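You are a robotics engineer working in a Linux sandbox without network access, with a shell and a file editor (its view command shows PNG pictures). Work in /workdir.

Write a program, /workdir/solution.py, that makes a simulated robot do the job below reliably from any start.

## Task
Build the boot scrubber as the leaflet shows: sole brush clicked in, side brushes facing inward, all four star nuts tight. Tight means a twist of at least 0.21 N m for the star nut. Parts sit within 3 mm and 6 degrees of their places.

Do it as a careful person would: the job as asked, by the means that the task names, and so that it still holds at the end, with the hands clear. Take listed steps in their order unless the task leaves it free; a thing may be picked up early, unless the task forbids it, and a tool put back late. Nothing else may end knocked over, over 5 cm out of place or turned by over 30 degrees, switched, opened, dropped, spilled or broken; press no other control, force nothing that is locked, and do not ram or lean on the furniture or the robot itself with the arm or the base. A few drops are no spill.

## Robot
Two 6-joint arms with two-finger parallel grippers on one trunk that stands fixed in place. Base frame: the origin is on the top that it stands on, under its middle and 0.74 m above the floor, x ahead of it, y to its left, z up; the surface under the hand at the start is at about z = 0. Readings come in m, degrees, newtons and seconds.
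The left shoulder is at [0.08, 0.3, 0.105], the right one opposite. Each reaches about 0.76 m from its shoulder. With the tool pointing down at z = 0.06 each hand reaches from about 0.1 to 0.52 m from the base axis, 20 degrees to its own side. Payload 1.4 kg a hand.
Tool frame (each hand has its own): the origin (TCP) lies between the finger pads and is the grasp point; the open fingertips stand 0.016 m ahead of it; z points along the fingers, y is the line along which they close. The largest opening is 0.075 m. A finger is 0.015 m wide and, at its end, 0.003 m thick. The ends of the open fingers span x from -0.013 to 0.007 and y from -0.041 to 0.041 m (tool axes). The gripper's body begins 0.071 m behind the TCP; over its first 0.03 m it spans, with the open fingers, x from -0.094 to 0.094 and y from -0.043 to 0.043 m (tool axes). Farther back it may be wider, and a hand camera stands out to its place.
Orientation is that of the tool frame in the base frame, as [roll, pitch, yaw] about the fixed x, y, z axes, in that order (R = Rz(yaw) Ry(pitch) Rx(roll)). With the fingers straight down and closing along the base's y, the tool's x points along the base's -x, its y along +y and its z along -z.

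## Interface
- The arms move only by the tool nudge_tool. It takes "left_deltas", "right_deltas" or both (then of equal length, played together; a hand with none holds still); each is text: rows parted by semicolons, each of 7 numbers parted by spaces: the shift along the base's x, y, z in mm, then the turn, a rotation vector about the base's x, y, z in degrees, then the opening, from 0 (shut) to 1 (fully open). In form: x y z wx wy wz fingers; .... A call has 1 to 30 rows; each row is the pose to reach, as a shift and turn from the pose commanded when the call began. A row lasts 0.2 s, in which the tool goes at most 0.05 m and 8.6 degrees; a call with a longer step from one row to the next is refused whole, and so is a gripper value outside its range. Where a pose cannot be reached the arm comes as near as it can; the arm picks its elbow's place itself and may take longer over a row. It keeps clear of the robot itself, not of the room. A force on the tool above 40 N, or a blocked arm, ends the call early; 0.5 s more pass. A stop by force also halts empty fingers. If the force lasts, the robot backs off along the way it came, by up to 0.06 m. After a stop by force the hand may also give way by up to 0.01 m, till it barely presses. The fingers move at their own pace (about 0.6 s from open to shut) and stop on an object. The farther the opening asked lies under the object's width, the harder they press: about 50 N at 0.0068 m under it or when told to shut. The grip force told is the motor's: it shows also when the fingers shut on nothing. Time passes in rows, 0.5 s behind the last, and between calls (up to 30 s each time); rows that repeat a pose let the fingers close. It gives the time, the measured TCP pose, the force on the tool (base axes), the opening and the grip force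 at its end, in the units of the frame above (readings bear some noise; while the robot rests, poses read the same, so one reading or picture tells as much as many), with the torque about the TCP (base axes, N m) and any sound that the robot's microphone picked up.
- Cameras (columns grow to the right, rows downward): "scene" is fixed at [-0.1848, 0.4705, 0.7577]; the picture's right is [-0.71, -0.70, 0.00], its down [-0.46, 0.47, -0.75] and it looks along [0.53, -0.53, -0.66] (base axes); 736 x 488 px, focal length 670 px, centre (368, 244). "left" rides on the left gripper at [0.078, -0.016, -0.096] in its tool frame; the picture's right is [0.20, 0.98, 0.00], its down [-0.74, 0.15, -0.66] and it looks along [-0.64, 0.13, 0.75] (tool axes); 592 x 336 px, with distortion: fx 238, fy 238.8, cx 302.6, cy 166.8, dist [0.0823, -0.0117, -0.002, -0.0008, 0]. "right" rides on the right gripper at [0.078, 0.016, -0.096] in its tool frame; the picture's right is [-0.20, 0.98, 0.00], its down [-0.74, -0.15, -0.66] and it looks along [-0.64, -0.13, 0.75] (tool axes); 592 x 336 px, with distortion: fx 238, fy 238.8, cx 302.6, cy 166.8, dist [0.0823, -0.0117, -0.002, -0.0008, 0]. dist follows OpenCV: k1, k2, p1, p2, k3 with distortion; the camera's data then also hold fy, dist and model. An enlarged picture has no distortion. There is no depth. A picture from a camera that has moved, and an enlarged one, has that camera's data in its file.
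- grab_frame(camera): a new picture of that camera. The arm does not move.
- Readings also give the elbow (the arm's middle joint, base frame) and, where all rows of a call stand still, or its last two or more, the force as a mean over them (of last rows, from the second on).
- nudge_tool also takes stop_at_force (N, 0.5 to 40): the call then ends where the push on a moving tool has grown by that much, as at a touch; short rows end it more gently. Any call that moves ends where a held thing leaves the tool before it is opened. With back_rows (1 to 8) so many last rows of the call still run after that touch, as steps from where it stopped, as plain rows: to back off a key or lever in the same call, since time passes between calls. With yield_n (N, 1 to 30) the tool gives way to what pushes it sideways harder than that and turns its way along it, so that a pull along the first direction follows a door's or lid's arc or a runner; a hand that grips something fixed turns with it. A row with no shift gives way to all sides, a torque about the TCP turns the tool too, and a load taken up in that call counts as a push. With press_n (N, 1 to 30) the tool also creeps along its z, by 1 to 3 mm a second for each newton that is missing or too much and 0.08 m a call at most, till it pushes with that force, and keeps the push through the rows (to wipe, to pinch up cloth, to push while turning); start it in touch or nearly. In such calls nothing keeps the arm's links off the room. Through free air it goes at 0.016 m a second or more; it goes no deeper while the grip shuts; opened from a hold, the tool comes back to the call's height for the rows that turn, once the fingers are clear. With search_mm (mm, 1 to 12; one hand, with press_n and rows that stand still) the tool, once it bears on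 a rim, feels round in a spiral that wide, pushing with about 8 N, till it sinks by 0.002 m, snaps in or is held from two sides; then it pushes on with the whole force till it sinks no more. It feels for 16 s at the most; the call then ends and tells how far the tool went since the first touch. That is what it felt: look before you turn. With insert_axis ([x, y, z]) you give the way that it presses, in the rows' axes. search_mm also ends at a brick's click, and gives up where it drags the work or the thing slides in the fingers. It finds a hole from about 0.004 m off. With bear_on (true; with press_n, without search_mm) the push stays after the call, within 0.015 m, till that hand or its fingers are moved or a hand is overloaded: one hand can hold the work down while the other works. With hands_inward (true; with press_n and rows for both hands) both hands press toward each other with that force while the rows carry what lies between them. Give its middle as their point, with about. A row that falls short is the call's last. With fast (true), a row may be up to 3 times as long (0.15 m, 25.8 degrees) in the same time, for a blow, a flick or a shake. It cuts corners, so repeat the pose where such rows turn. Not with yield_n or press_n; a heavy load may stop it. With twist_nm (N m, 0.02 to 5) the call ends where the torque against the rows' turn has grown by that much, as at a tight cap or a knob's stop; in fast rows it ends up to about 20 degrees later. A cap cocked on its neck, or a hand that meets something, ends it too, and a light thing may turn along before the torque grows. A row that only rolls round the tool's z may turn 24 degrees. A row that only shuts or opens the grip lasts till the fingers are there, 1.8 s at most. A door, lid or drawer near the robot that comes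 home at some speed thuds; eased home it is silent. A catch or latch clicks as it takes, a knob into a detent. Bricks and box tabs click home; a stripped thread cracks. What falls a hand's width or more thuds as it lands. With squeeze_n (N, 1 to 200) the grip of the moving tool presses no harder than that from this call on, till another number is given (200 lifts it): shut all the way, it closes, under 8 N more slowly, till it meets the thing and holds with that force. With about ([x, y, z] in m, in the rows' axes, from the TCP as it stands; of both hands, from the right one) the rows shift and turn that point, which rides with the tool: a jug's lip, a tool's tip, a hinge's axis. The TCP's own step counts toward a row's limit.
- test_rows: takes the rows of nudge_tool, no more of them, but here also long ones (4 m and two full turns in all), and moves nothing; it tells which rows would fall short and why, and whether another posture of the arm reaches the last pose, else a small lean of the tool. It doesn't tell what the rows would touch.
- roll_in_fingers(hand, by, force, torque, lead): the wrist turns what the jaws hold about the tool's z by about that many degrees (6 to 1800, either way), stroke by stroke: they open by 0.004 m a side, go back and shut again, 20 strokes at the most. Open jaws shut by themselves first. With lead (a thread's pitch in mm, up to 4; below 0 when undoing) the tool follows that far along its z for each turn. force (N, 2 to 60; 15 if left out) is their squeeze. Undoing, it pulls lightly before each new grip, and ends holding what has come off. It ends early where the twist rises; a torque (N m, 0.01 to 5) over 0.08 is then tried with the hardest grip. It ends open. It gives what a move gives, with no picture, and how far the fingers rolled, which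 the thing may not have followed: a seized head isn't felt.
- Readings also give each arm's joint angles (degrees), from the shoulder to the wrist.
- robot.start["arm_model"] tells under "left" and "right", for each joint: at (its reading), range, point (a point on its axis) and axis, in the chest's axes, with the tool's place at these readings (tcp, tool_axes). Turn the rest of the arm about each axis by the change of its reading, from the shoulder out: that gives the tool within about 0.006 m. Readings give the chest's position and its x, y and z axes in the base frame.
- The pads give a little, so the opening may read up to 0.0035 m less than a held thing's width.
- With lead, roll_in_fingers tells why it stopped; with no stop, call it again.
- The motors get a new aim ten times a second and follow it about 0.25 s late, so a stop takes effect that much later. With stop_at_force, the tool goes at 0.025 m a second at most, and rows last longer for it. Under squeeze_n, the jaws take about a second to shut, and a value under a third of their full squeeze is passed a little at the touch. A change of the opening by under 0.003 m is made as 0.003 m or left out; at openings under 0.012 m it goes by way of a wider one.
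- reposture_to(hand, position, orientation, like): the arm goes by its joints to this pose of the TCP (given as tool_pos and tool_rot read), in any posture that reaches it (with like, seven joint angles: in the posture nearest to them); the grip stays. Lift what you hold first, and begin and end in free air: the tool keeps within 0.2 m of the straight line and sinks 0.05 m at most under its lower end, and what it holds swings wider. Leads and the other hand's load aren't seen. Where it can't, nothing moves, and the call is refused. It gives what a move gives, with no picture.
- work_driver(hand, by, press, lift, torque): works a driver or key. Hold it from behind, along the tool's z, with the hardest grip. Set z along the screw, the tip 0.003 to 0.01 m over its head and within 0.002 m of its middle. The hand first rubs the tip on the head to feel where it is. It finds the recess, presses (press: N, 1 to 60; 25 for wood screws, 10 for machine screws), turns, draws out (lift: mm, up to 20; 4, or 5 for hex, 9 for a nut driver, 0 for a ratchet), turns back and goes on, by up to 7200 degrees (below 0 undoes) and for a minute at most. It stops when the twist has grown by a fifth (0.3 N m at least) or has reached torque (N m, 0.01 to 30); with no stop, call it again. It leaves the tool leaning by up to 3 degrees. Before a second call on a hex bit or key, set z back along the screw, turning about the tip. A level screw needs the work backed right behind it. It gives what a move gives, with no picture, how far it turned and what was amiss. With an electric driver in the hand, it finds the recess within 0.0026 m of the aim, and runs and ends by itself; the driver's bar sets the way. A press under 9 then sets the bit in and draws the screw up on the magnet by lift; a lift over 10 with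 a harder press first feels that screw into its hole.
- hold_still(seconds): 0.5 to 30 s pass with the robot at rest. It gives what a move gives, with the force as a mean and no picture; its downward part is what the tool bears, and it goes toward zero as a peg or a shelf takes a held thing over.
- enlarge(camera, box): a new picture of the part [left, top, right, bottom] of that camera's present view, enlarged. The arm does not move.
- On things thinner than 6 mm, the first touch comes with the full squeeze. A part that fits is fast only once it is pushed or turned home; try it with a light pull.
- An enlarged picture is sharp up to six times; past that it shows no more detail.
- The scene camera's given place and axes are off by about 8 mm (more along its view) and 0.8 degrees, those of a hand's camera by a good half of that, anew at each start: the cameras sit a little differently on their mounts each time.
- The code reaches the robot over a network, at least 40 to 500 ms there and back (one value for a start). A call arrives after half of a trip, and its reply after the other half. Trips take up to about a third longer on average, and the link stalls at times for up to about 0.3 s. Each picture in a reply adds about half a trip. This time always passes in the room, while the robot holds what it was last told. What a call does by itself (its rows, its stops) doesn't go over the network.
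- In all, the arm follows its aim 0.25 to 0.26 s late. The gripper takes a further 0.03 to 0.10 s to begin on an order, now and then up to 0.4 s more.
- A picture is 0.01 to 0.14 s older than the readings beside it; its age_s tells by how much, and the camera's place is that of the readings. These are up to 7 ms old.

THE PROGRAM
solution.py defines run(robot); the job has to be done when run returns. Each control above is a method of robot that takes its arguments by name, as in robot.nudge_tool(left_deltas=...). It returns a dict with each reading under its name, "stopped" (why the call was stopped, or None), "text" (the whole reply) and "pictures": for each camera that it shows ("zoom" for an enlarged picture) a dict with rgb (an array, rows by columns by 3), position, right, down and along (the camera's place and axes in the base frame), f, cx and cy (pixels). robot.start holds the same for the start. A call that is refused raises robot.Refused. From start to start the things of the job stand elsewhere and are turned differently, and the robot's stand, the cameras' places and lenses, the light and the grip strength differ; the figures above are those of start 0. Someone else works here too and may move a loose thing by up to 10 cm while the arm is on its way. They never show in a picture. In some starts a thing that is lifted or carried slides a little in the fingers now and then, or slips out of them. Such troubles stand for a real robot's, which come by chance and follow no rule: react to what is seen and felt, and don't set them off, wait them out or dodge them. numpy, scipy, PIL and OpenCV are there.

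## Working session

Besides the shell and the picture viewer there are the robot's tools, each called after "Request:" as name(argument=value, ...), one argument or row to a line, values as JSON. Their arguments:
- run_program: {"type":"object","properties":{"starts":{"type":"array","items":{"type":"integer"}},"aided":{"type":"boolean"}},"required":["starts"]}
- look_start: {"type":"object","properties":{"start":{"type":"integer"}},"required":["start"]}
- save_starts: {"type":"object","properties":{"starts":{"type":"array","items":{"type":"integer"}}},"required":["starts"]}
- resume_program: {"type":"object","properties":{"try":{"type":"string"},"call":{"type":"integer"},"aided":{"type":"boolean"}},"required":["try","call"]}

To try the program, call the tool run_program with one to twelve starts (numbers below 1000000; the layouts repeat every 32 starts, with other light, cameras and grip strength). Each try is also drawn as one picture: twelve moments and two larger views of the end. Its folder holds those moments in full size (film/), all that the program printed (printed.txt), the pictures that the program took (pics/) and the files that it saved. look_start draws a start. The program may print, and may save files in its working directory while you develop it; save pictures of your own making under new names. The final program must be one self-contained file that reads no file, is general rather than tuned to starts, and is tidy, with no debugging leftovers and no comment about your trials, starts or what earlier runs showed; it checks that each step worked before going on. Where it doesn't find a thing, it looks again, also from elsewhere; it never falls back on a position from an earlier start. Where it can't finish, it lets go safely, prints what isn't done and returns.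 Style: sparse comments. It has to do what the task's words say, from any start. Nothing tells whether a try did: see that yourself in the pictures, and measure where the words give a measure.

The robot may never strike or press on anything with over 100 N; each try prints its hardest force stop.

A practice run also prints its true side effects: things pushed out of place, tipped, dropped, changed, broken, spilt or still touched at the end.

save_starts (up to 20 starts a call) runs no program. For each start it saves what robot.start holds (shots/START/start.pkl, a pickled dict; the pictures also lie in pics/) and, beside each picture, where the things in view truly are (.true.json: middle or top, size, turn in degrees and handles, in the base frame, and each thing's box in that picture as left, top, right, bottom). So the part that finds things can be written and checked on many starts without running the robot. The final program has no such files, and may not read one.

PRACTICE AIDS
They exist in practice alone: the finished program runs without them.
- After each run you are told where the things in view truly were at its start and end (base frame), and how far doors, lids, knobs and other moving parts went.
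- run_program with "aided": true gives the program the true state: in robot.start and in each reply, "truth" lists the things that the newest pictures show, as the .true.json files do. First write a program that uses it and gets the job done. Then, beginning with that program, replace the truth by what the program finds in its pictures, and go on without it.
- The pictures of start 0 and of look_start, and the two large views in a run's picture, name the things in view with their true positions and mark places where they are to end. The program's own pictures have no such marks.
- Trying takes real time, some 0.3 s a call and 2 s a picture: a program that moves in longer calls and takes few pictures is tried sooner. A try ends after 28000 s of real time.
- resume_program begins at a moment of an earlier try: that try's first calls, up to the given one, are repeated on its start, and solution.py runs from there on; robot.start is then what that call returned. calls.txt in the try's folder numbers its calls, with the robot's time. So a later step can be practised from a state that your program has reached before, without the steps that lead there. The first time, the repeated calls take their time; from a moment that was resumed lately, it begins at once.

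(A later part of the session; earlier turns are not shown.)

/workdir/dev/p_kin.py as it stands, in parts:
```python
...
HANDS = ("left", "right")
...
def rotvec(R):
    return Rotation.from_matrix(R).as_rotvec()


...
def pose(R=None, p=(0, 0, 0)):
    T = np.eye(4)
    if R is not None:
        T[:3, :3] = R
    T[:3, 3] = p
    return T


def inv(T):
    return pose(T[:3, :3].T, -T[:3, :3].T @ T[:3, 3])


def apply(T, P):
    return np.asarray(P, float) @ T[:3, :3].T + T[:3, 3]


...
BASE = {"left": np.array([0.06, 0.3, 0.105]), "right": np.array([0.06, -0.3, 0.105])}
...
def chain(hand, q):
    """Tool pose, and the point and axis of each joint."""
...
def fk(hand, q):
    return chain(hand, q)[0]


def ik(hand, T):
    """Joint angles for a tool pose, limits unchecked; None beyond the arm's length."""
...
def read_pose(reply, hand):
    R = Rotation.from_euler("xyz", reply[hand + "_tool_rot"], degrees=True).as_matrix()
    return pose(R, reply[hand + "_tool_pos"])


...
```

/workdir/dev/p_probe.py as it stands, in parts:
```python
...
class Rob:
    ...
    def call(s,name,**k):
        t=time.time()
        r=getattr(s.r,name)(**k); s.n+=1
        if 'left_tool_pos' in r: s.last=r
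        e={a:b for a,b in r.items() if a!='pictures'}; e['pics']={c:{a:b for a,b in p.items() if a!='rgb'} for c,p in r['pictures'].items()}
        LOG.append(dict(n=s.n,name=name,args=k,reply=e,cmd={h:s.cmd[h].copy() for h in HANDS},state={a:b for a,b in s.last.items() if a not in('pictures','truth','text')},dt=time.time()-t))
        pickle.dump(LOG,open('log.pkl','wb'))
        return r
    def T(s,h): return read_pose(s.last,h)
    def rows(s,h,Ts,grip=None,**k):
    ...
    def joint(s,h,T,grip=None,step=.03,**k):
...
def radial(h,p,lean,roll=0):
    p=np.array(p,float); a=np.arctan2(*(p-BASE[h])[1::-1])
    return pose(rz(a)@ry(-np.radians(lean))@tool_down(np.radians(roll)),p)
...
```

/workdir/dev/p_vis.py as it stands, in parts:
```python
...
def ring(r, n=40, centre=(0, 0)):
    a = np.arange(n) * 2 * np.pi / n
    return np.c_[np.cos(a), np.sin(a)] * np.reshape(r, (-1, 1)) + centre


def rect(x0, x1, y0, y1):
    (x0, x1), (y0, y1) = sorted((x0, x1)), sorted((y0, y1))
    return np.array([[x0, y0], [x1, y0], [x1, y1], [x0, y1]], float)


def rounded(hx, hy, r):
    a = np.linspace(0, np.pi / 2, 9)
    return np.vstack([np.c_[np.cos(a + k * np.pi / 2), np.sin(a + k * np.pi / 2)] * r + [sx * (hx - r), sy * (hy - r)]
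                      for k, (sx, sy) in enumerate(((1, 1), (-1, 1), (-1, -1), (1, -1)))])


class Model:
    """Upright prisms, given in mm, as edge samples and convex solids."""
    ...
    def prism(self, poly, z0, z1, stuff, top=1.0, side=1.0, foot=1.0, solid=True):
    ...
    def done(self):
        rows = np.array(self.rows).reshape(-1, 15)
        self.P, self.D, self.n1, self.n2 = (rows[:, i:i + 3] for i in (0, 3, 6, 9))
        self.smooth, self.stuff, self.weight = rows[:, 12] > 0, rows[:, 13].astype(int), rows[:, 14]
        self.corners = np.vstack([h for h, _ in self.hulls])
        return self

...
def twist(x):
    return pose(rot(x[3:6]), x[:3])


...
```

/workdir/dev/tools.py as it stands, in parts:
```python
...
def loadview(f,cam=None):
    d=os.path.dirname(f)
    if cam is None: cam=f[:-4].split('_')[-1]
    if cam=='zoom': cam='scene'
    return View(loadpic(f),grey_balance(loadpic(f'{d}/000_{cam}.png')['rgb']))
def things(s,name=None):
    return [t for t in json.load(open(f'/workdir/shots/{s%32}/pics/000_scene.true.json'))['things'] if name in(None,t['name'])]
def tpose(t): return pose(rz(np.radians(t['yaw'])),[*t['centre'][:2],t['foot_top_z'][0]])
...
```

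```bash
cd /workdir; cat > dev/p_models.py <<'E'


PLATE = 12.0
STUD_TOP = 112.0
MID_Y = 14.55
SLOT_Y = -93.95
STUDS = np.array([[a * 96.45, MID_Y + b * 62.3] for a in (-1, 1) for b in (-1, 1)])


def frame_model(step):
    m = Model(step).prism(rounded(125, 112.5, 17.8), PLATE - 10.6, PLATE, GREEN, foot=0.5)
    for at in STUDS:
        m.prism(ring(3.9, 24, at), PLATE, STUD_TOP - 1, METAL, top=0, foot=0)
        m.prism(ring(2.9, 12, at), STUD_TOP - 1, STUD_TOP, METAL, side=0, foot=0, solid=False)
    for a in (-1, 1):
        for b in (-1, 1):
            m.prism(rect(a * 27.7, a * 31.1, MID_Y + b * 50.2, MID_Y + b * 81.2), PLATE, PLATE + 4.8, GREEN, .5, .5, .5, False)
            m.prism(rect(a * 65.2, a * 80.9, SLOT_Y + b * 3.05, SLOT_Y + b * 8.9), PLATE, PLATE + 24, GREEN, .6, .6, .6)
        m.prism(rect(-27.7, 27.7, MID_Y + a * 81.2, MID_Y + a * 84.6), PLATE, PLATE + 4.8, GREEN, .5, .5, .5, False)
        m.prism(rect(a * 80.9, a * 88.2, SLOT_Y - 8.9, SLOT_Y + 8.9), PLATE, PLATE + 24, GREEN, .6, .6, .6)
    return m.done()
E
cat >> dev/tools.py <<'E'
exec(open('/workdir/dev/p_models.py').read())
def runlog(run):
    """log entries with e['file'] set for pictures"""
    L=pickle.load(open(f'/workdir/runs/{run}/log.pkl','rb'))
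    files=[f for f in sorted(glob.glob(f'/workdir/runs/{run}/pics/*.png')) if not os.path.basename(f).startswith('000')]
    P=[e for e in L if e['name'] in('grab_frame','enlarge')]
    assert len(P)==len(files),(len(P),len(files))
    for e,f in zip(P,files): e['file']=f
    return L
E
cat > dev/t5.py <<'E'
exec(open('/workdir/dev/tools.py').read())
m=frame_model(4);out={}
for s in(21,13,3,10):
    L=runlog(f'008_start{s}');F=tpose(things(s,'scrubber frame')[0])
    for e in L:
        if 'file' not in e: continue
        h=e['args']['camera'];v=loadview(e['file']);best=None
        prev=[o['x'] for o in out.get((s,h),[]) if o['sup']>.4][-1:]
        for x0 in prev+[None]:
            r=fit(lambda x:[(v,m,inv(v.T@twist(x))@F,())],[.01,.01,.01,.08,.08,.08],[.03,.025,.02,.015,.012,.008,.005,.003,.002,.001,.001],x0)
            if best is None or r[2]>best[2]: best=r
            if r[2]>.5: break
        x,cov,sup=best
        out.setdefault((s,h),[]).append(dict(x=x,cov=cov,sup=sup,C=v.T,T=read_pose(e['state'],h),cmd=e['cmd'][h],F=F,ft=e['state'][h+'_ft_force']))
        if s==21: print(h,np.degrees(ik(h,read_pose(e['state'],h))).round(0),(x[:3]*1000).round(1),np.degrees(x[3:]).round(2),round(sup,2))
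pickle.dump(out,open('dev/cal.pkl','wb'))
E
time python3 dev/t5.py
```

```text
left [-45. -10. 105.  76.  -0. -74.] [-1.  -4.9 -3.1] [-1.14  1.32 -2.89] 0.73
left [-46.  -9. 105.  77.   0. -74.] [-0.9 -6.6 -3.5] [-1.41  1.2  -2.6 ] 0.73
left [-45. -10. 106.  76.  -1. -75.] [-1.6 -5.3 -3. ] [-1.17  1.44 -2.98] 0.72
left [-47.   0.  96.  70.  -0. -64.] [-2.3 -5.3 -3.6] [-1.26  1.78 -2.61] 0.69
left [-64. -19. 106.  82.   6.  13.] [-10.6  -3.5  -4.7] [-0.49  3.41 -1.45] 0.6
left [-48. -18. 108.  80.  -5.  15.] [-7.9 -5.  -5.3] [-0.71  3.19 -1.06] 0.62
left [-47. -17. 108.  80.  -6.  15.] [-8.1 -5.  -5.3] [-0.68  3.27 -1.37] 0.61
left [-48. -17. 109.  79.  -5.  16.] [-8.2 -4.8 -4.8] [-0.64  3.22 -0.99] 0.61
left [-65. -20. 112.  79.   6.  30.] [-11.4  -1.6  -3.7] [-0.02  3.66 -1.3 ] 0.59
left [-58. -19. 109.  76.   3.  38.] [-10.7  -1.2  -4.9] [ 0.16  3.44 -0.89] 0.59
left [-68. -25. 116.  63.  13.  44.] [-10.9   1.7  -5.3] [ 0.53  3.43 -1.18] 0.66
left [-68. -25. 116.  63.  14.  45.] [-10.8   1.9  -5.1] [ 0.46  3.28 -0.96] 0.65
left [-68. -25. 115.  62.  13.  45.] [-10.6   1.9  -5.4] [ 0.56  3.35 -1.16] 0.68
left [-64.  -8.  99.  69.   6.  48.] [-10.    1.9  -3.5] [ 0.63  3.12 -0.98] 0.7
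left [-77. -17. 107.  78.   6.  51.] [-11.3   2.3  -2.3] [ 0.8   3.58 -1.25] 0.71
left [-69. -31. 116.  80.   6.  55.] [-10.9   2.4  -3.7] [ 0.61  3.3  -0.97] 0.69
left [-70. -32. 117.  81.   6.  55.] [-10.3   2.   -3.9] [ 0.75  3.28 -0.81] 0.69
left [-69. -32. 116.  80.   5.  54.] [-11.1   1.5  -4.2] [ 0.65  3.49 -1.2 ] 0.72
left [-75. -35. 118.  80.   6.  71.] [-9.4  4.1 -3.8] [ 1.26  3.15 -1.29] 0.68
left [-50. -28. 115.  72.   6.  79.] [-10.2   3.5  -6.2] [ 1.15  3.18 -1.17] 0.61
right [ 61.   7.  84.  66.  -2. -88.] [ 8.8 -6.7  6.6] [1.05 0.18 2.05] 0.55
right [ 62.   8.  84.  66.  -2. -89.] [ 7.9 -6.4  8.9] [0.71 0.59 1.89] 0.57
right [ 61.   7.  82.  66.  -3. -87.] [ 8.4 -7.2  6.4] [1.05 0.16 1.99] 0.57
right [ 66. -15. 111.  61.  -4. -77.] [ 8.  -7.9  4.9] [1.17 0.14 1.83] 0.58
right [ 68. -20. 116.  61.  -5. -74.] [ 7.9 -8.3  4.5] [1.25 0.07 1.69] 0.6
right [ 68.   2.  92.  60.  -6. -51.] [ 5.5 -7.7  4.2] [ 1.76 -0.26  1.23] 0.62
right [ 68.   2.  92.  62.  -8. -51.] [ 5.7 -7.6  4. ] [ 1.9  -0.44  1.22] 0.62
right [ 69.   3.  91.  61.  -6. -51.] [ 6.1 -7.4  5.4] [1.6  0.11 1.07] 0.66
right [ 80.   6.  86.  69. -13. -38.] [ 5.  -8.3  4.4] [ 1.95 -0.51  0.83] 0.72
right [ 57.   6.  81.  75.  -9. -35.] [ 3.5 -5.   5.6] [ 1.67 -0.64  0.72] 0.6
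right [ 66.   5.  84.  71.  -9. -30.] [ 3.1 -6.7  4.8] [ 1.95 -0.97  0.76] 0.66
right [ 67.   6.  85.  69.  -8. -31.] [ 4.3 -6.5  5.4] [ 1.82 -0.58  0.61] 0.69
right [ 66.   4.  84.  71.  -9. -30.] [ 2.8 -6.5  4.3] [ 1.9  -1.09  0.81] 0.68
right [ 69.   4.  92.  65. -14. -24.] [ 2.8 -7.5  4.7] [ 1.79 -0.98  0.58] 0.65
right [69. -6. 90. 76.  4.  3.] [-0.9 -6.7  5.3] [ 1.42 -1.95 -0.01] 0.72
right [73. 21. 69. 79. -7. 11.] [-0.2 -7.2  8. ] [ 1.31 -2.04 -0.04] 0.81
right [73. 20. 68. 80. -8. 12.] [-0.1 -7.4  7.9] [ 1.12 -2.17 -0.17] 0.81
right [74. 22. 69. 80. -7. 12.] [ 1.4 -7.3  7.9] [ 1.41 -1.88 -0.31] 0.77
right [53. -2. 93. 69.  3. 87.] [-1.1 -2.9 14.1] [-1.15 -1.91 -0.23] 0.81
right [66. 19. 74. 68.  2. 93.] [-0.3 -4.  17.5] [-1.54 -2.3  -0.23] 0.67
real	0m15.000s
user	0m14.469s
sys	0m0.532s
```

```bash
cd /workdir; cat > dev/t6.py <<'E'
exec(open('/workdir/dev/tools.py').read())
out=pickle.load(open('dev/cal.pkl','rb'))
def grav(h,q):
    T,P,A=chain(h,q)
    ms=[(1,1.24,(P[1]+P[2])/2),(2,.85,(P[2]+P[3])/2),(3,.46,P[3]*.3+P[4]*.7),(4,.35,P[4]+A[5]*.02),(5,.75,P[4]+A[5]*.08)]
    return np.array([sum(A[j]@np.cross(c-P[j],[0,0,-9.81*m]) for k,m,c in ms if k>=j) for j in range(6)])
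def logT(T): return np.r_[T[:3,3],rotvec(T[:3,:3])]
def go(name,sig,show=False):
  tot=[];ftot=[]
  for s in(21,13,3,10):
    data={h:[o for o in out[s,h] if o['sup']>.45] for h in HANDS}
    for h in HANDS:
        for o in data[h]:
            o['q']=ik(h,o['T']);o['g']=grav(h,o['q']);o['dir']=np.tanh((ik(h,o['cmd'])-o['q'])/.003);o['X']=inv(o['T'])@o['C']
            o['W']=np.linalg.cholesky(np.linalg.inv(o['cov']+np.diag(np.r_[[.0002]*3,[.001]*3]**2))).T
    n=len(sig);S=np.r_[.001,.001,.003,.002,.002,.006,sig,sig]+1e-9
    def errs(y):
        y=y*S;E=[]
        for k,h in enumerate(HANDS):
            p=y[6+k*n:6+(k+1)*n]
            for o in data[h]:
                q=o['q']+p[:6]+p[6:12]*o['g']+p[12:18]*o['dir']+p[18:24]*np.tanh(o['g']/.1)+p[36:42]*(o['q']-[0,0,1.7,1.2,0,0])
                C=pose(None,BASE[h])@twist(p[30:36])@pose(None,-BASE[h])@fk(h,q)@o['X']@twist(p[24:30])
                meas=o['F']@twist(y[:6])@inv(o['F'])@o['C']@twist(o['x'])
                e=inv(meas)@C
                E.append((o['W']@logT(e),apply(e,inv(o['X'])[:3,3])-inv(o['X'])[:3,3],rotvec(e[:3,:3])))
        return E
    r=least_squares(lambda y:np.r_[np.concatenate([e[0] for e in errs(y)]),y],np.zeros(len(S)),loss='soft_l1',f_scale=2,max_nfev=8)
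    E=errs(r.x);y=r.x*S
    print(name,s,'chi %.2f'%np.sqrt(np.mean([e[0]**2 for e in E])),'tcp rms mm',np.sqrt(np.mean([e[1]**2 for e in E],0))*1000,'deg',np.degrees(np.sqrt(np.mean([e[2]**2 for e in E],0))),'frame',y[:3]*1000)
    if show:
        for k in(0,1):
            p=y[6+k*n:6+(k+1)*n];print('   ',*[np.degrees(p[i:i+6]).round(2) for i in range(0,24,6)],(p[24:27]*1000).round(1),np.degrees(p[27:30]).round(2))
d=np.radians
off=[d(1.5)]*6;cam=[.003]*3+[d(.5)]*3;z=[0]*6
go('off',np.r_[off,z,z,z,cam,z,z])
go('all',np.r_[off,d([0,.3,.3,1,1,1]),[d(.3)]*6,[d(.3)]*6,cam,z,z],True)
print(grav('left',out[21,'left'][0]['q']))
E
time python3 dev/t6.py
```

```text
off 21 chi 1.73 tcp rms mm [0.821 1.132 0.785] deg [0.182 0.205 0.174] frame [0.693 0.197 1.846]
off 13 chi 4.09 tcp rms mm [2.777 2.616 1.967] deg [0.392 0.603 0.348] frame [ 0.498 -0.285  2.557]
off 3 chi 2.43 tcp rms mm [2.441 1.628 0.971] deg [0.257 0.869 0.143] frame [-2.822  0.344  5.975]
off 10 chi 3.30 tcp rms mm [2.966 2.571 1.348] deg [0.487 0.608 0.508] frame [ 0.125 -0.085  0.172]
all 21 chi 1.52 tcp rms mm [0.969 1.114 0.582] deg [0.192 0.263 0.15 ] frame [0.798 0.16  1.683]
    [-1.18 -1.37  0.16 -0.27  1.59 -3.57] [-0.    0.12  0.06  0.23  0.2  -0.  ] [-0.06 -0.01  0.02 -0.01 -0.08 -0.06] [-0.   -0.05  0.01 -0.01  0.15  0.  ] [-0.7 -0.9 -2.6] [ 0.34  0.5  -0.02]
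    [-0.44  0.28  0.78  0.07 -0.66  1.23] [-0.    0.05  0.13 -0.26  0.01  0.  ] [-0.19 -0.03 -0.03  0.   -0.07 -0.03] [ 0.    0.01  0.03  0.    0.03 -0.  ] [0.8 1.8 2.8] [-0.25 -0.12  0.04]
all 13 chi 3.41 tcp rms mm [2.427 1.993 1.761] deg [0.561 0.731 0.487] frame [0.369 0.076 1.407]
    [2.31 2.07 0.03 2.28 0.23 2.43] [-0.   -0.16  0.02  0.26 -0.03  0.  ] [-0.16 -0.05 -0.   -0.05  0.   -0.1 ] [ 0.    0.08  0.    0.09 -0.04  0.  ] [-2.3 -1.5 -2.1] [ 0.32 -0.46  0.15]
    [ 2.46 -1.27  0.46 -3.31  0.3   2.09] [-0.    0.16  0.1  -0.89 -0.06 -0.  ] [-0.08  0.06  0.03 -0.01 -0.05  0.07] [-0.   -0.05  0.02 -0.13 -0.03 -0.  ] [ 3.9 -0.9  1.8] [-0.21  0.03  0.03]
all 3 chi 2.49 tcp rms mm [2.47  1.454 1.27 ] deg [0.425 0.662 0.281] frame [-0.636  0.263  2.916]
    [-0.06 -1.13  0.2  -0.28  0.25 -1.46] [-0.    0.09  0.08  0.06  0.   -0.  ] [-0.1  -0.04  0.01 -0.02 -0.08  0.  ] [-0.   -0.04  0.01 -0.01 -0.   -0.  ] [-0.6 -1.6 -1.4] [-0.    0.06 -0.11]
    [ 1.64 -0.59  0.01 -1.88 -0.76  2.69] [ 0.    0.09 -0.02 -0.26 -0.04 -0.  ] [-0.07  0.08  0.08 -0.12  0.01  0.08] [-0.   -0.02  0.   -0.08 -0.02  0.  ] [4.9 0.8 2.3] [-0.18  0.06  0.07]
all 10 chi 3.81 tcp rms mm [3.247 2.866 1.359] deg [0.57  0.803 0.58 ] frame [ 0.147 -0.042  0.163]
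    [-0.64  0.56  0.2   0.92  2.19  4.35] [ 0.    0.    0.03  0.22 -0.02  0.  ] [ 0.03 -0.02 -0.   -0.    0.    0.05] [ 0.    0.02  0.01  0.04 -0.    0.  ] [-1.4  0.1 -0.3] [ 0.04 -0.48  0.33]
    [ 0.49 -0.34  0.03 -0.78  0.46  1.84] [-0.    0.04  0.01 -0.2   0.01  0.  ] [-0.08 -0.03 -0.01 -0.01 -0.02  0.  ] [-0.   -0.01  0.   -0.03  0.01 -0.  ] [ 0.3 -0.4  0.3] [ 0.01 -0.23  0.05]
[ 0.     3.744  5.124  0.271  0.006 -0.   ]
real	0m39.749s
user	0m45.408s
sys	0m0.024s
```

```bash
cd /workdir; sed -i 's/^    if show:/    if show==2:\n        for e,o in zip(E,data["left"]+data["right"]): print(np.degrees(o["q"]).round(0),(e[1]*1000).round(1),np.degrees(e[2]).round(1),round(o["sup"],2),"%.1f"%np.linalg.norm(e[0])) if s in(10,) else 0\n    if show:/' dev/t6.py; sed -i "s/^go('off'.*//; s/cam,z,z\],True)/cam,z,z],2)/; s/for s in(21,13,3,10)/for s in(10,)/; s/max_nfev=8/max_nfev=40/" dev/t6.py; python3 dev/t6.py
```

```text
all 10 chi 1.06 tcp rms mm [0.798 1.06  0.442] deg [0.183 0.188 0.154] frame [-14.178  -3.446  -0.035]
[-46. -26. 118.  56.  -6. -80.] [-0.4 -0.3 -0.5] [0.2 0.  0.2] 0.67 3.1
[-47. -26. 119.  57.  -6. -79.] [-0.6  0.7  0.1] [0.1 0.1 0.2] 0.67 2.0
[-46. -27. 119.  55.  -8. -80.] [-0.5  0.1 -0.1] [0.1 0.  0.1] 0.65 1.4
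[-35.   4.  92.  76.  -0. -76.] [0.4 1.3 1.2] [-0.  -0.  -0.1] 0.76 5.7
[-38. -11. 107.  60.  -4. -74.] [-0.6 -0.2 -0.4] [0.1 0.1 0. ] 0.71 1.7
[-38.  15.  80.  71.  -0. -65.] [ 1.  -0.3 -0.3] [-0.1 -0.3 -0.1] 0.68 1.7
[-39.  17.  78.  72.   0. -65.] [1.7 0.2 0.1] [-0.2 -0.5 -0.1] 0.61 2.2
[-38.  15.  79.  72.   1. -65.] [ 1.6 -0.7 -0.2] [-0.  -0.5 -0.1] 0.71 2.9
[-31. -20. 103.  73. -10. -31.] [0.5 1.8 0.8] [ 0.2  0.2 -0.2] 0.73 4.2
[-58.   4.  84.  83.  12.  24.] [ 0.1 -0.4 -0.1] [-0.1 -0.1  0.1] 0.68 1.2
[-43.  -3.  96.  73.   2.  41.] [-0.4 -0.1  0. ] [-0.1  0.1 -0.1] 0.61 1.2
[-43.  -4.  97.  72.   1.  41.] [ 0.1 -0.3 -0.2] [-0.1  0.1 -0. ] 0.63 1.1
[-43.  -3.  95.  73.   2.  42.] [-0.6  0.5  0.4] [-0.  -0.2  0.2] 0.61 3.3
[-51. -10. 106.  57.  11.  49.] [-0.2  0.2 -0.1] [ 0.  -0.1  0.2] 0.61 1.7
[-51.   7.  85.  69.   6.  50.] [ 0.3 -1.  -0.5] [-0.2 -0.1 -0. ] 0.64 1.3
[-30. -26. 108.  72.   3.  51.] [ 1.3 -0.3 -0.2] [ 0.  -0.2 -0.1] 0.59 1.9
[-30. -26. 109.  72.   2.  51.] [0.7 1.2 0. ] [ 0.1 -0.3  0.1] 0.59 2.3
[-30. -27. 108.  73.   3.  51.] [ 1.2 -0.1 -0.7] [ 0.  -0.  -0.2] 0.6 2.4
[-58.  -6.  99.  75.   5.  54.] [-0.6  0.7  0.7] [ 0.  -0.   0.1] 0.68 2.9
[-48. -17. 108.  74.   5.  61.] [-0.  -0.2 -0.4] [ 0.1  0.  -0. ] 0.61 1.8
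[ 55.   1. 101.  50.  -1. -90.] [0.9 2.  1.5] [-0.1 -0.1 -0.2] 0.62 6.4
[ 56.   0. 101.  48.  -2. -90.] [0.6 0.2 0. ] [-0.  -0.2  0.1] 0.6 1.8
[ 55.   3. 101.  50.  -1. -91.] [0.5 0.7 0.1] [-0.1 -0.1 -0. ] 0.61 2.9
[ 51.  20.  67.  69.  -2. -89.] [ 1.5 -1.1 -0.3] [-0.2 -0.4  0.1] 0.52 2.1
[ 61.  -5.  97.  74.  -2. -84.] [-0.8  1.  -0.2] [ 0.1  0.2 -0.2] 0.63 3.6
[ 52.  -4. 101.  59.  -4. -78.] [-0.3 -0.1 -0.2] [ 0.  -0.   0.2] 0.64 1.5
[ 51.  -4. 102.  59.  -4. -78.] [-0.6 -0.  -0.2] [0.  0.1 0.1] 0.65 1.3
[ 51.  -5. 102.  57.  -3. -78.] [-0.4 -0.5 -0.1] [0.1 0.  0.1] 0.6 1.8
[ 51.  -8. 108.  57.  -4. -76.] [-0.6 -0.3  0. ] [0.  0.1 0. ] 0.67 1.6
[ 55. -16. 108.  61.  -6. -68.] [-1.   0.3  0.4] [-0.   0.2  0. ] 0.7 2.2
[ 46.  32.  47.  83.   2. -54.] [ 1.2  0.7 -0.6] [ 0.1 -0.3 -0.2] 0.58 1.1
[ 46.  32.  47.  83.   3. -54.] [ 1.   1.2 -0.3] [ 0.3 -0.2 -0.3] 0.6 1.4
[ 45.  34.  48.  83.   2. -55.] [ 0.7  0.2 -0.3] [-0.1 -0.2 -0.2] 0.56 1.5
[ 55.  14.  79.  62.  -6. -52.] [ 0.8 -0.5  0. ] [-0.2 -0.3 -0. ] 0.6 1.0
[ 51.  10.  85.  67.   2. -25.] [-0.5  0.  -0.4] [0.1 0.  0.1] 0.76 1.9
[ 48.   9.  79.  82.  16. -20.] [ 0. -5.  0.] [-0.9 -0.1 -0.5] 0.63 5.1
[ 48.   8.  79.  83.  16. -19.] [1.1 0.5 0.2] [ 0.2  0.  -0. ] 0.66 3.0
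[ 48.   9.  78.  82.  17. -20.] [-0.2  0.2 -0. ] [0.2 0.  0.1] 0.66 1.2
[56. -1. 92. 64.  5. 70.] [0.7 0.6 0.4] [ 0.2 -0.2  0.1] 0.63 1.9
[55.  4. 89. 77.  2. 85.] [ 1.1  0.4 -0. ] [ 0.1 -0.1 -0. ] 0.68 2.2
    [1.81 0.19 0.39 2.73 1.16 5.21] [ 0.    0.04 -0.06  0.5  -0.21 -0.  ] [-0.1  -0.06 -0.01 -0.03 -0.06 -0.11] [ 0.    0.01  0.02  0.07  0.04 -0.  ] [-2.1 -0.3 -2.1] [-0.36 -0.49  0.18]
    [ 2.18  0.85 -1.15 -2.35  0.33  2.  ] [-0.   -0.    0.16  0.14  0.23  0.  ] [-0.18 -0.03 -0.   -0.02 -0.07 -0.1 ] [-0.    0.03 -0.04 -0.06  0.06 -0.  ] [-1.5 -2.4  0.1] [-0.19 -0.13  0.24]Traceback (most recent call last):
  File "/workdir/dev/t6.py", line 40, in <module>
    print(grav('left',out[21,'left'][0]['q']))
                      ~~~~~~~~~~~~~~~~~^^^^^
KeyError: 'q'
```

```bash
cd /workdir; python3 - <<'E'
s=open('dev/t6.py').read()
s=s.replace("for s in(10,)","for s in(21,13,3,10)")
s=s.replace("""    r=least_squares(lambda y:np.r_[np.concatenate([e[0] for e in errs(y)]),y],np.zeros(len(S)),loss='soft_l1',f_scale=2,max_nfev=40)
    E=errs(r.x);y=r.x*S
""","""    f=lambda y:np.concatenate([e[0] for e in errs(y)]);u=np.zeros(len(S));act=np.flatnonzero(S>1e-8)
    for it in range(3):
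        r0=f(u);J=np.array([(f(u+1e-3*np.eye(len(S))[j])-r0)/1e-3 for j in act]).T;du=np.zeros(len(act));w=np.ones(len(r0))
        for k in range(6):
            H=(J.T*w)@J+np.eye(len(act));du=-np.linalg.solve(H,(J.T*w)@r0+u[act]);w=np.repeat(1/(1+((r0+J@du)**2).reshape(-1,6).sum(1)/25),6)
        u[act]+=du
    E=errs(u);y=u*S;print('prior %.0f'%(u@u),end=' ')
""")
s=s.replace("(p[24:27]*1000).round(1),np.degrees(p[27:30]).round(2))","(p[24:27]*1000).round(1),np.degrees(p[27:30]).round(2),'base',(p[30:33]*1000).round(1),np.degrees(p[33:36]).round(2),'gain',p[36:42])").replace("*[np.degrees(p[i:i+6]).round(2) for i in range(0,24,6)]","*[np.degrees(p[i:i+6]).round(1 if i==0 else 2) for i in range(0,24,6) if p[i:i+6].__abs__().max()>1e-6]")
s=s[:s.index("go('all'")]+"""
off=[d(2.5)]*6
go('off',np.r_[off,z,z,z,cam,z,z])
go('off+baseT',np.r_[off,z,z,z,cam,[.01]*3,[0]*3,z],True)
go('off+baseTR',np.r_[off,z,z,z,cam,[.01]*3,[d(1)]*3,z])
go('off+baseT+gain',np.r_[off,z,z,z,cam,[.01]*3,[0]*3,[.01]*6])
go('off+baseT+sag+play',np.r_[off,d([0,.3,.3,1,1,1]),[d(.3)]*6,[d(.3)]*6,cam,[.01]*3,[0]*3,z],True)
"""
open('dev/t6.py','w').write(s)
E
time python3 dev/t6.py
```

```text
prior 44 off 21 chi 1.33 tcp rms mm [0.583 0.64  0.625] deg [0.104 0.179 0.141] frame [ 0.937 -2.202  6.769]
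prior 198 off 13 chi 2.42 tcp rms mm [2.    1.122 1.495] deg [0.232 0.589 0.306] frame [ 4.049 -9.176  4.754]
prior 85 off 3 chi 1.25 tcp rms mm [1.074 0.734 0.791] deg [0.193 0.336 0.137] frame [-5.73  -0.234  5.029]
prior 145 off 10 chi 1.62 tcp rms mm [1.188 1.234 0.652] deg [0.211 0.213 0.164] frame [-9.735 -2.87   2.344]
prior 30 off+baseT 21 chi 1.24 tcp rms mm [0.553 0.582 0.575] deg [0.117 0.172 0.138] frame [-0.01   0.004  0.572]
    [-0.   0.4 -0.6 -0.4  1.1 -2.9] [ 1.1  0.8 -5.2] [ 0.28  0.25 -0.03] base [-5.1  2.2 -3.2] [0. 0. 0.] gain [0. 0. 0. 0. 0. 0.]
    [ 0.2  0.7  0.3  1.1 -0.3  1.8] [1.3 1.  4.5] [-0.13 -0.1  -0.1 ] base [ 6.1 -2.7 -3.2] [0. 0. 0.] gain [0. 0. 0. 0. 0. 0.]
prior 38 off+baseT 13 chi 2.26 tcp rms mm [2.329 0.688 1.536] deg [0.208 0.604 0.288] frame [-0.027 -0.067  0.42 ]
    [ 0.8  0.2  0.3  4.5 -0.1  1.4] [-3.6 -0.2 -2.8] [-0.03 -0.21  0.19] base [15.9 -1.6 -5.8] [0. 0. 0.] gain [0. 0. 0. 0. 0. 0.]
    [ 0.7  1.3  0.1 -5.4  0.2  1.5] [ 1.3 -1.4  4.3] [-0.07  0.28  0.26] base [-19.   -4.9   1.1] [0. 0. 0.] gain [0. 0. 0. 0. 0. 0.]
prior 34 off+baseT 3 chi 1.21 tcp rms mm [1.071 0.664 0.775] deg [0.204 0.33  0.131] frame [-0.148  0.054  0.426]
    [ 0.   0.2  0.2 -0.6  0.2 -1.5] [ 0.5 -1.7 -3.8] [-0.33 -0.12 -0.19] base [-1.4  2.9 -3.1] [0. 0. 0.] gain [0. 0. 0. 0. 0. 0.]
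    [-0.1  0.6 -0.2 -3.4 -0.8  2. ] [4.4 0.4 3.7] [-0.2   0.28  0.02] base [-14.2  -0.4  -1.7] [0. 0. 0.] gain [0. 0. 0. 0. 0. 0.]
prior 20 off+baseT 10 chi 1.38 tcp rms mm [0.823 1.119 0.59 ] deg [0.199 0.193 0.157] frame [-0.068 -0.006  0.645]
    [0.1 0.2 0.1 3.  1.2 5.5] [-2.3  2.3 -5.6] [-0.38 -0.4   0.17] base [10.9 -6.9 -5. ] [0. 0. 0.] gain [0. 0. 0. 0. 0. 0.]
    [-0.1  0.2  0.3 -2.3  0.1  1.7] [-1.7 -1.5 -1.8] [-0.31 -0.08  0.15] base [-10.3   0.1  -2.1] [0. 0. 0.] gain [0. 0. 0. 0. 0. 0.]
prior 11 off+baseTR 21 chi 1.21 tcp rms mm [0.557 0.488 0.538] deg [0.104 0.164 0.139] frame [-0.007 -0.005  0.861]
prior 24 off+baseTR 13 chi 2.16 tcp rms mm [2.243 0.816 1.65 ] deg [0.169 0.593 0.277] frame [-0.027 -0.052  0.696]
prior 15 off+baseTR 3 chi 1.15 tcp rms mm [1.067 0.646 0.774] deg [0.197 0.325 0.126] frame [-0.152  0.056  0.809]
prior 19 off+baseTR 10 chi 1.37 tcp rms mm [0.825 1.107 0.583] deg [0.202 0.195 0.152] frame [-0.08  -0.012  0.814]
prior 31 off+baseT+gain 21 chi 1.17 tcp rms mm [0.537 0.513 0.524] deg [0.105 0.159 0.133] frame [0.    0.007 0.469]
prior 41 off+baseT+gain 13 chi 2.13 tcp rms mm [1.965 0.628 1.487] deg [0.205 0.586 0.283] frame [-0.01  -0.029  0.474]
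prior 33 off+baseT+gain 3 chi 1.13 tcp rms mm [0.906 0.676 0.77 ] deg [0.194 0.303 0.116] frame [-0.145  0.067  0.358]
prior 21 off+baseT+gain 10 chi 1.33 tcp rms mm [0.755 1.096 0.557] deg [0.196 0.196 0.158] frame [-0.061 -0.005  0.821]
prior 33 off+baseT+sag+play 21 chi 0.61 tcp rms mm [0.289 0.36  0.338] deg [0.083 0.101 0.085] frame [-0.027 -0.006  0.435]
    [-0.1  0.5 -1.  -0.4  1.1 -2.9] [ 0.    0.02  0.06  0.31 -0.05  0.  ] [-0.17 -0.02 -0.   -0.01 -0.06 -0.06] [ 0.    0.01 -0.01  0.01  0.14  0.  ] [ 1.2 -1.1 -3.4] [ 0.32  0.28 -0.01] base [-5.2  2.6 -0.9] [0. 0. 0.] gain [0. 0. 0. 0. 0. 0.]
    [ 0.5  0.1  0.8  1.1 -0.4  2. ] [ 0.    0.05 -0.03 -0.02 -0.23  0.  ] [-0.19 -0.03 -0.01 -0.03 -0.09 -0.05] [0.   0.   0.01 0.02 0.06 0.  ] [1.2 1.2 4.3] [-0.12 -0.05 -0.01] base [ 7.9 -2.2 -4. ] [0. 0. 0.] gain [0. 0. 0. 0. 0. 0.]
prior 36 off+baseT+sag+play 13 chi 1.87 tcp rms mm [1.937 0.544 1.458] deg [0.218 0.576 0.25 ] frame [-0.009 -0.024  0.574]
    [ 0.8 -0.1 -0.2  4.5 -0.   1.5] [ 0.    0.03  0.1  -0.01  0.36  0.  ] [-0.11 -0.06 -0.   -0.03  0.02 -0.16] [ 0.   -0.   -0.    0.09  0.01  0.  ] [-3.6 -0.6 -2. ] [ 0.03 -0.22  0.18] base [15.8 -1.6 -5.3] [0. 0. 0.] gain [0. 0. 0. 0. 0. 0.]
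    [ 0.8 -0.2  0.3 -5.2 -0.1  1.6] [ 0.    0.11  0.14 -0.65 -0.35  0.  ] [-0.14  0.02 -0.01 -0.01 -0.05 -0.02] [ 0.   -0.    0.   -0.07 -0.    0.  ] [0.7 0.3 2.1] [-0.19  0.43  0.44] base [-16.8  -0.7  -1.1] [0. 0. 0.] gain [0. 0. 0. 0. 0. 0.]
prior 30 off+baseT+sag+play 3 chi 0.85 tcp rms mm [0.958 0.616 0.684] deg [0.184 0.304 0.082] frame [-0.141  0.037  0.658]
    [-0.1 -0.6 -1.  -0.   0.3 -1.6] [ 0.    0.08  0.2  -0.14 -0.3   0.  ] [-0.13 -0.05  0.01 -0.02 -0.08  0.01] [ 0.    0.02 -0.01 -0.   -0.06  0.  ] [ 0.8 -1.7 -3.4] [-0.28 -0.22 -0.3 ] base [-0.6  1.1 -5. ] [0. 0. 0.] gain [0. 0. 0. 0. 0. 0.]
    [ 0.2  0.1 -0.7 -2.9 -1.   2.2] [ 0.    0.04  0.05  0.3  -0.19  0.  ] [-0.16 -0.02 -0.01 -0.05 -0.06 -0.02] [ 0.    0.   -0.01 -0.04  0.13  0.  ] [ 4.  -0.9  5.4] [-0.11  0.27  0.05] base [-13.9  -0.1  -2.3] [0. 0. 0.] gain [0. 0. 0. 0. 0. 0.]
prior 23 off+baseT+sag+play 10 chi 0.96 tcp rms mm [0.574 1.024 0.418] deg [0.183 0.145 0.135] frame [-0.066 -0.045  0.581]
    [-0.1 -0.7  1.   3.   1.2  5.4] [ 0.    0.08 -0.1   0.41  0.09  0.  ] [-0.13 -0.06 -0.02 -0.04 -0.08 -0.1 ] [ 0.   -0.01  0.01  0.03  0.01  0.  ] [-2.3  1.3 -4.2] [-0.37 -0.43  0.13] base [13.1 -8.  -3.5] [0. 0. 0.] gain [0. 0. 0. 0. 0. 0.]
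    [-0.1 -0.6 -0.1 -2.1  0.2  1.7] [0.   0.06 0.12 0.02 0.48 0.  ] [-0.18 -0.04 -0.02 -0.02 -0.09 -0.09] [ 0.   -0.01 -0.   -0.02  0.02  0.  ] [-1.9 -1.5 -1.6] [-0.27 -0.07  0.18] base [-8.6  1.4 -3. ] [0. 0. 0.] gain [0. 0. 0. 0. 0. 0.]
real	0m19.355s
user	0m21.301s
sys	0m0.044s
```

```bash
cd /workdir
cat > dev/x4.py <<'E'
def run(robot):
    R=Rob(robot);h='right'
    T=radial(h,[.33,-.2,.17],20,20);R.joint(h,T);q0=ik(h,T)
    def rep(tag): print(tag,'%.1f'%R.last['time_s'],np.degrees(ik(h,R.T(h))-q0).round(2),((R.T(h)[:3,3]-T[:3,3])*1000).round(1),R.last[h+'_ft_force'])
    rep('start')
    for t in (1,3,8): R.call('hold_still',seconds=t);rep('hold')
    for a in (.5,1,1.5,2,2.3,2.6,2.3,2,1.5,1,.5,0,-.5,-1,-1.5,0):
        R.rows(h,[fk(h,q0+np.radians(a))]);rep(a)
    for sgn in (1,-1):
        R.rows(h,[fk(h,q0+sgn*np.radians(3))]*2)
        R.rows(h,[fk(h,q0+sgn*np.radians(a)*(-1)**i) for i,a in enumerate(np.linspace(2,0.2,10)) for _ in range(2)]+[T]);rep('dither2')
        R.rows(h,[fk(h,q0+sgn*np.radians(3))]*2)
        R.rows(h,[fk(h,q0+sgn*np.radians(a)*(-1)**i) for i,a in enumerate(np.linspace(3,0.3,10))]+[T]);rep('dither1')
    for dz in list(range(-3,-31,-3))+list(range(-27,1,3)):
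        R.rows(h,[pose(T[:3,:3],T[:3,3]+[0,0,dz/1000])]);rep('z%d'%dz)
E
cat dev/p_kin.py dev/p_probe.py dev/x4.py > solution.py
```

```text
(no output)
```

Request:
run_program(
  starts=[3,10],
)

```text
start 3: the program crashed; ended at 28 s after 21 calls; force stops 0; side effects: none; picture: runs/009_start3/film.png
truly, at the start (base frame, m): scrubber frame middle [0.243, 0.03, 0.058], turned -169.0 degrees; side brush middle [0.215, 0.371, 0.022], turned 137.0 degrees; side brush middle [0.332, -0.29, 0.022], turned -34.0 degrees; scraper bar middle [0.476, 0.201, 0.031], turned -103.0 degrees; spacer sleeve middle [0.447, -0.039, 0.019], turned 97.0 degrees; spacer sleeve middle [0.435, -0.097, 0.019], turned -145.0 degrees; spacer sleeve middle [0.375, -0.159, 0.019], turned 113.0 degrees; spacer sleeve middle [0.426, -0.168, 0.019], turned 121.0 degrees; sole brush middle [0.374, 0.337, 0.023], turned -4.0 degrees; star nut middle [0.552, 0.09, 0.009], turned -41.0 degrees; star nut middle [0.597, -0.151, 0.009], turned -101.0 degrees; star nut middle [0.426, 0.04, 0.009], turned 36.0 degrees; star nut middle [0.094, -0.173, 0.009], turned 29.0 degrees; slotted stand middle [0.476, 0.201, 0.013], turned -103.0 degrees; long peg board middle [0.5, -0.14, 0.01], turned -90.0 degrees; leaflet middle [0.697, 0.102, 0.133], turned -89.0 degrees
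truly, at the end (base frame, m): scrubber frame middle [0.243, 0.03, 0.058], turned -169.0 degrees; side brush middle [0.215, 0.371, 0.022], turned 137.0 degrees; side brush middle [0.332, -0.29, 0.022], turned -34.0 degrees; scraper bar middle [0.476, 0.201, 0.031], turned -103.0 degrees; spacer sleeve middle [0.447, -0.039, 0.019], turned 97.0 degrees; spacer sleeve middle [0.435, -0.097, 0.019], turned -145.0 degrees; spacer sleeve middle [0.375, -0.159, 0.019], turned 113.0 degrees; spacer sleeve middle [0.426, -0.168, 0.019], turned 121.0 degrees; sole brush middle [0.374, 0.337, 0.023], turned -4.0 degrees; star nut middle [0.552, 0.09, 0.009], turned -41.0 degrees; star nut middle [0.597, -0.151, 0.009], turned -101.0 degrees; star nut middle [0.426, 0.04, 0.009], turned 36.0 degrees; star nut middle [0.094, -0.173, 0.009], turned 29.0 degrees; slotted stand middle [0.476, 0.201, 0.013], turned -103.0 degrees; long peg board middle [0.5, -0.14, 0.01], turned -90.0 degrees; leaflet middle [0.697, 0.102, 0.133], turned -89.0 degrees
start 2.2 [-0.26  0.2  -0.15  0.57  0.74  0.29] [-2.   0.3 -0.8] [1.3, -0.1, 0.3]
hold 3.7 [-0.26  0.2  -0.15  0.57  0.74  0.29] [-2.   0.3 -0.8] [2.2, 0.1, 0.8]
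hold 7.3 [-0.25  0.17 -0.1   0.55  0.77  0.2 ] [-2.1  0.3 -0.9] [0.8, -0.1, 1.1]
hold 15.9 [-0.14  0.2  -0.1   0.59  0.61  0.29] [-2.3  0.4 -1. ] [1.1, 0.1, 1.8]
0.5 16.6 [0.43 0.2  0.28 0.64 0.66 0.32] [-4.8  2.6 -3. ] [0.1, 0.9, 0.0]
1 17.4 [0.8  0.45 0.49 0.78 0.82 0.53] [-6.7  4.4 -5.3] [0.6, -0.8, 0.5]
1.5 18.1 [1.24 1.37 0.7  1.2  0.91 1.02] [ -9.3   6.3 -10.8] [0.3, 0.3, 0.9]
2 18.9 [1.88 1.42 1.5  1.35 1.33 1.76] [-14.6   9.2 -15.1] [-0.2, 0.9, 0.9]
2.3 19.6 [2.15 1.77 2.14 1.66 1.47 2.13] [-18.6   9.5 -19.9] [1.2, 0.5, 0.1]
2.6 20.4 [2.41 2.06 2.09 1.96 1.89 2.36] [-20.5  11.5 -21.1] [-0.2, -1.2, 0.1]
2.3 21.2 [2.44 2.08 2.07 2.07 1.86 2.38] [-20.8  11.4 -21.1] [-0.4, -0.5, -0.7]
2 21.9 [2.19 1.9  2.24 1.98 1.92 2.24] [-20.7  10.2 -21.1] [-1.8, -0.5, -0.4]
1.5 22.7 [1.73 1.88 2.14 1.92 1.76 1.8 ] [-18.9   7.8 -20.5] [0.8, 0.9, -1.0]
1 23.4 [1.23 1.73 1.48 1.82 1.52 1.37] [-14.9   5.9 -16.6] [-0.9, 0.1, -0.3]
0.5 24.2 [0.79 1.22 0.94 1.06 1.2  0.79] [ -9.1   4.7 -11.3] [-0.2, -0.2, -1.2]
0 25.0 [0.26 0.9  0.43 0.75 0.65 0.36] [-4.7  1.7 -7. ] [-1.3, -0.6, -1.4]
-0.5 25.9 [-0.27 -0.04  0.26  0.14  0.02 -0.11] [-0.9 -1.9 -1.2] [-1.7, -0.2, -1.8]
-1 26.7 [-0.85 -0.13 -0.65 -0.21 -0.3  -0.82] [ 4.9 -4.2  4.3] [-0.4, -0.1, -1.0]
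-1.5 27.4 [-1.25 -0.74 -0.86 -0.91 -0.93 -1.06] [ 8.9 -6.9  9.1] [0.1, 0.2, -0.4]
0 28.2 [-0.36 -0.66 -0.05 -0.73 -0.44 -0.59] [ 3.6 -2.3  4.1] [0.6, -0.9, 1.2]
Traceback (most recent call last):
  File "solution.py", line 176, in run
    R.rows(h,[fk(h,q0+sgn*np.radians(3))]*2)
    ~~~~~~^^^^^^^^^^^^^^^^^^^^^^^^^^^^^^^^^^
  File "solution.py", line 140, in rows
    r=s.call('nudge_tool',**{h+'_deltas':txt},**k)
  File "solution.py", line 127, in call
    r=getattr(s.r,name)(**k); s.n+=1
Refused: row 1 steps farther than a row can; nothing moved

start 10: the program crashed; ended at 29 s after 21 calls; force stops 0; side effects: none; picture: runs/009_start10/film.png
truly, at the start (base frame, m): scrubber frame middle [0.322, 0.05, 0.058], turned -90.0 degrees; side brush middle [0.211, 0.436, 0.022], turned -173.0 degrees; side brush middle [0.289, -0.2, 0.022], turned -90.0 degrees; scraper bar middle [0.479, 0.365, 0.031], turned -77.0 degrees; spacer sleeve middle [0.154, -0.025, 0.019], turned -145.0 degrees; spacer sleeve middle [0.334, -0.134, 0.019], turned 8.0 degrees; spacer sleeve middle [0.478, 0.231, 0.019], turned 173.0 degrees; spacer sleeve middle [0.467, 0.145, 0.019], turned 57.0 degrees; sole brush middle [0.274, 0.248, 0.023], turned -94.0 degrees; star nut middle [0.399, 0.247, 0.009], turned -158.0 degrees; star nut middle [0.563, -0.314, 0.009], turned 163.0 degrees; star nut middle [0.504, -0.191, 0.018], turned -90.0 degrees; star nut middle [0.44, -0.349, 0.009], turned 56.0 degrees; slotted stand middle [0.479, 0.365, 0.013], turned -77.0 degrees; long peg board middle [0.5, -0.09, 0.01], turned -90.0 degrees; leaflet middle [0.686, 0.101, 0.133], turned -89.0 degrees
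truly, at the end (base frame, m): scrubber frame middle [0.322, 0.05, 0.058], turned -90.0 degrees; side brush middle [0.211, 0.436, 0.022], turned -173.0 degrees; side brush middle [0.289, -0.2, 0.022], turned -90.0 degrees; scraper bar middle [0.479, 0.365, 0.031], turned -77.0 degrees; spacer sleeve middle [0.154, -0.025, 0.019], turned -145.0 degrees; spacer sleeve middle [0.334, -0.134, 0.019], turned 8.0 degrees; spacer sleeve middle [0.478, 0.231, 0.019], turned 173.0 degrees; spacer sleeve middle [0.467, 0.145, 0.019], turned 57.0 degrees; sole brush middle [0.274, 0.248, 0.023], turned -94.0 degrees; star nut middle [0.399, 0.247, 0.009], turned -158.0 degrees; star nut middle [0.563, -0.314, 0.009], turned 163.0 degrees; star nut middle [0.504, -0.191, 0.018], turned -90.0 degrees; star nut middle [0.44, -0.349, 0.009], turned 56.0 degrees; slotted stand middle [0.479, 0.365, 0.013], turned -77.0 degrees; long peg board middle [0.5, -0.09, 0.01], turned -90.0 degrees; leaflet middle [0.686, 0.101, 0.133], turned -89.0 degrees
start 2.2 [-0.34  0.66 -0.24  0.29  0.7   0.29] [ 0.   0.6 -2.3] [1.9, 0.4, 0.8]
hold 3.8 [-0.31  0.65 -0.2   0.27  0.7   0.32] [-0.1  0.7 -2.4] [0.8, 0.5, 0.5]
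hold 7.4 [-0.3   0.62 -0.16  0.25  0.69  0.33] [-0.2  0.7 -2.5] [1.4, 0.9, 0.4]
hold 16.0 [-0.29  0.55 -0.02  0.19  0.72  0.25] [-0.5  0.7 -2.8] [0.7, -0.4, 0.3]
0.5 16.8 [0.24 0.62 0.22 0.2  0.65 0.44] [-2.2  2.8 -4.3] [0.6, -0.6, 0.4]
1 17.7 [0.48 0.62 0.48 0.53 0.79 0.71] [-5.   3.5 -5.9] [1.3, -0.6, 1.6]
1.5 18.5 [1.35 1.07 0.77 1.32 0.93 1.03] [-10.5   6.4  -9.9] [0.4, -0.7, 0.8]
2 19.3 [1.94 1.39 1.46 1.83 1.33 1.69] [-16.4   8.6 -15. ] [-0.4, -0.9, -0.3]
2.3 20.1 [2.17 1.76 1.79 2.2  1.76 2.05] [-19.8   9.9 -18.4] [0.1, -0.9, -0.8]
2.6 20.9 [2.5  2.18 1.96 2.53 2.03 2.41] [-22.5  11.5 -21.2] [0.6, -0.1, 0.3]
2.3 21.8 [2.26 2.12 2.06 2.39 2.09 2.28] [-21.9  10.6 -21.4] [1.8, 0.8, 1.5]
2 22.6 [2.18 2.26 1.93 2.45 1.94 2.4 ] [-21.3  10.1 -21.4] [-1.2, 0.2, 0.1]
1.5 23.4 [1.83 2.1  1.99 1.79 1.81 2.1 ] [-18.1   9.1 -20.7] [1.7, 1.4, 0.0]
1 24.2 [1.29 1.76 1.69 1.45 1.44 1.43] [-14.2   6.3 -17.6] [0.4, -0.1, 0.2]
0.5 25.0 [0.92 0.85 1.08 0.79 0.92 0.85] [ -8.8   4.7 -10.1] [1.1, 1.3, 1.7]
0 25.8 [0.37 0.36 1.1  0.25 0.38 0.59] [-5.5  1.3 -7.5] [0.1, 0.0, 0.1]
-0.5 26.6 [-0.02  0.23  0.25  0.1   0.    0.01] [-0.9 -0.5 -2.4] [-0.6, 0.2, -0.7]
-1 27.5 [-0.77 -0.48 -0.15 -0.55 -0.35 -0.53] [ 4.  -4.   3.6] [-1.6, 0.4, -1.7]
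-1.5 28.3 [-1.35 -0.92 -0.55 -1.07 -0.71 -1.04] [ 8.3 -7.   8.4] [-1.4, 0.9, -1.8]
0 29.2 [-0.54 -0.81 -0.16 -0.53 -0.29 -0.65] [ 3.2 -3.   5.2] [-0.9, -1.1, -0.3]
Traceback (most recent call last):
  File "solution.py", line 176, in run
    R.rows(h,[fk(h,q0+sgn*np.radians(3))]*2)
    ~~~~~~^^^^^^^^^^^^^^^^^^^^^^^^^^^^^^^^^^
  File "solution.py", line 140, in rows
    r=s.call('nudge_tool',**{h+'_deltas':txt},**k)
  File "solution.py", line 127, in call
    r=getattr(s.r,name)(**k); s.n+=1
Refused: row 1 steps farther than a row can; nothing moved
```

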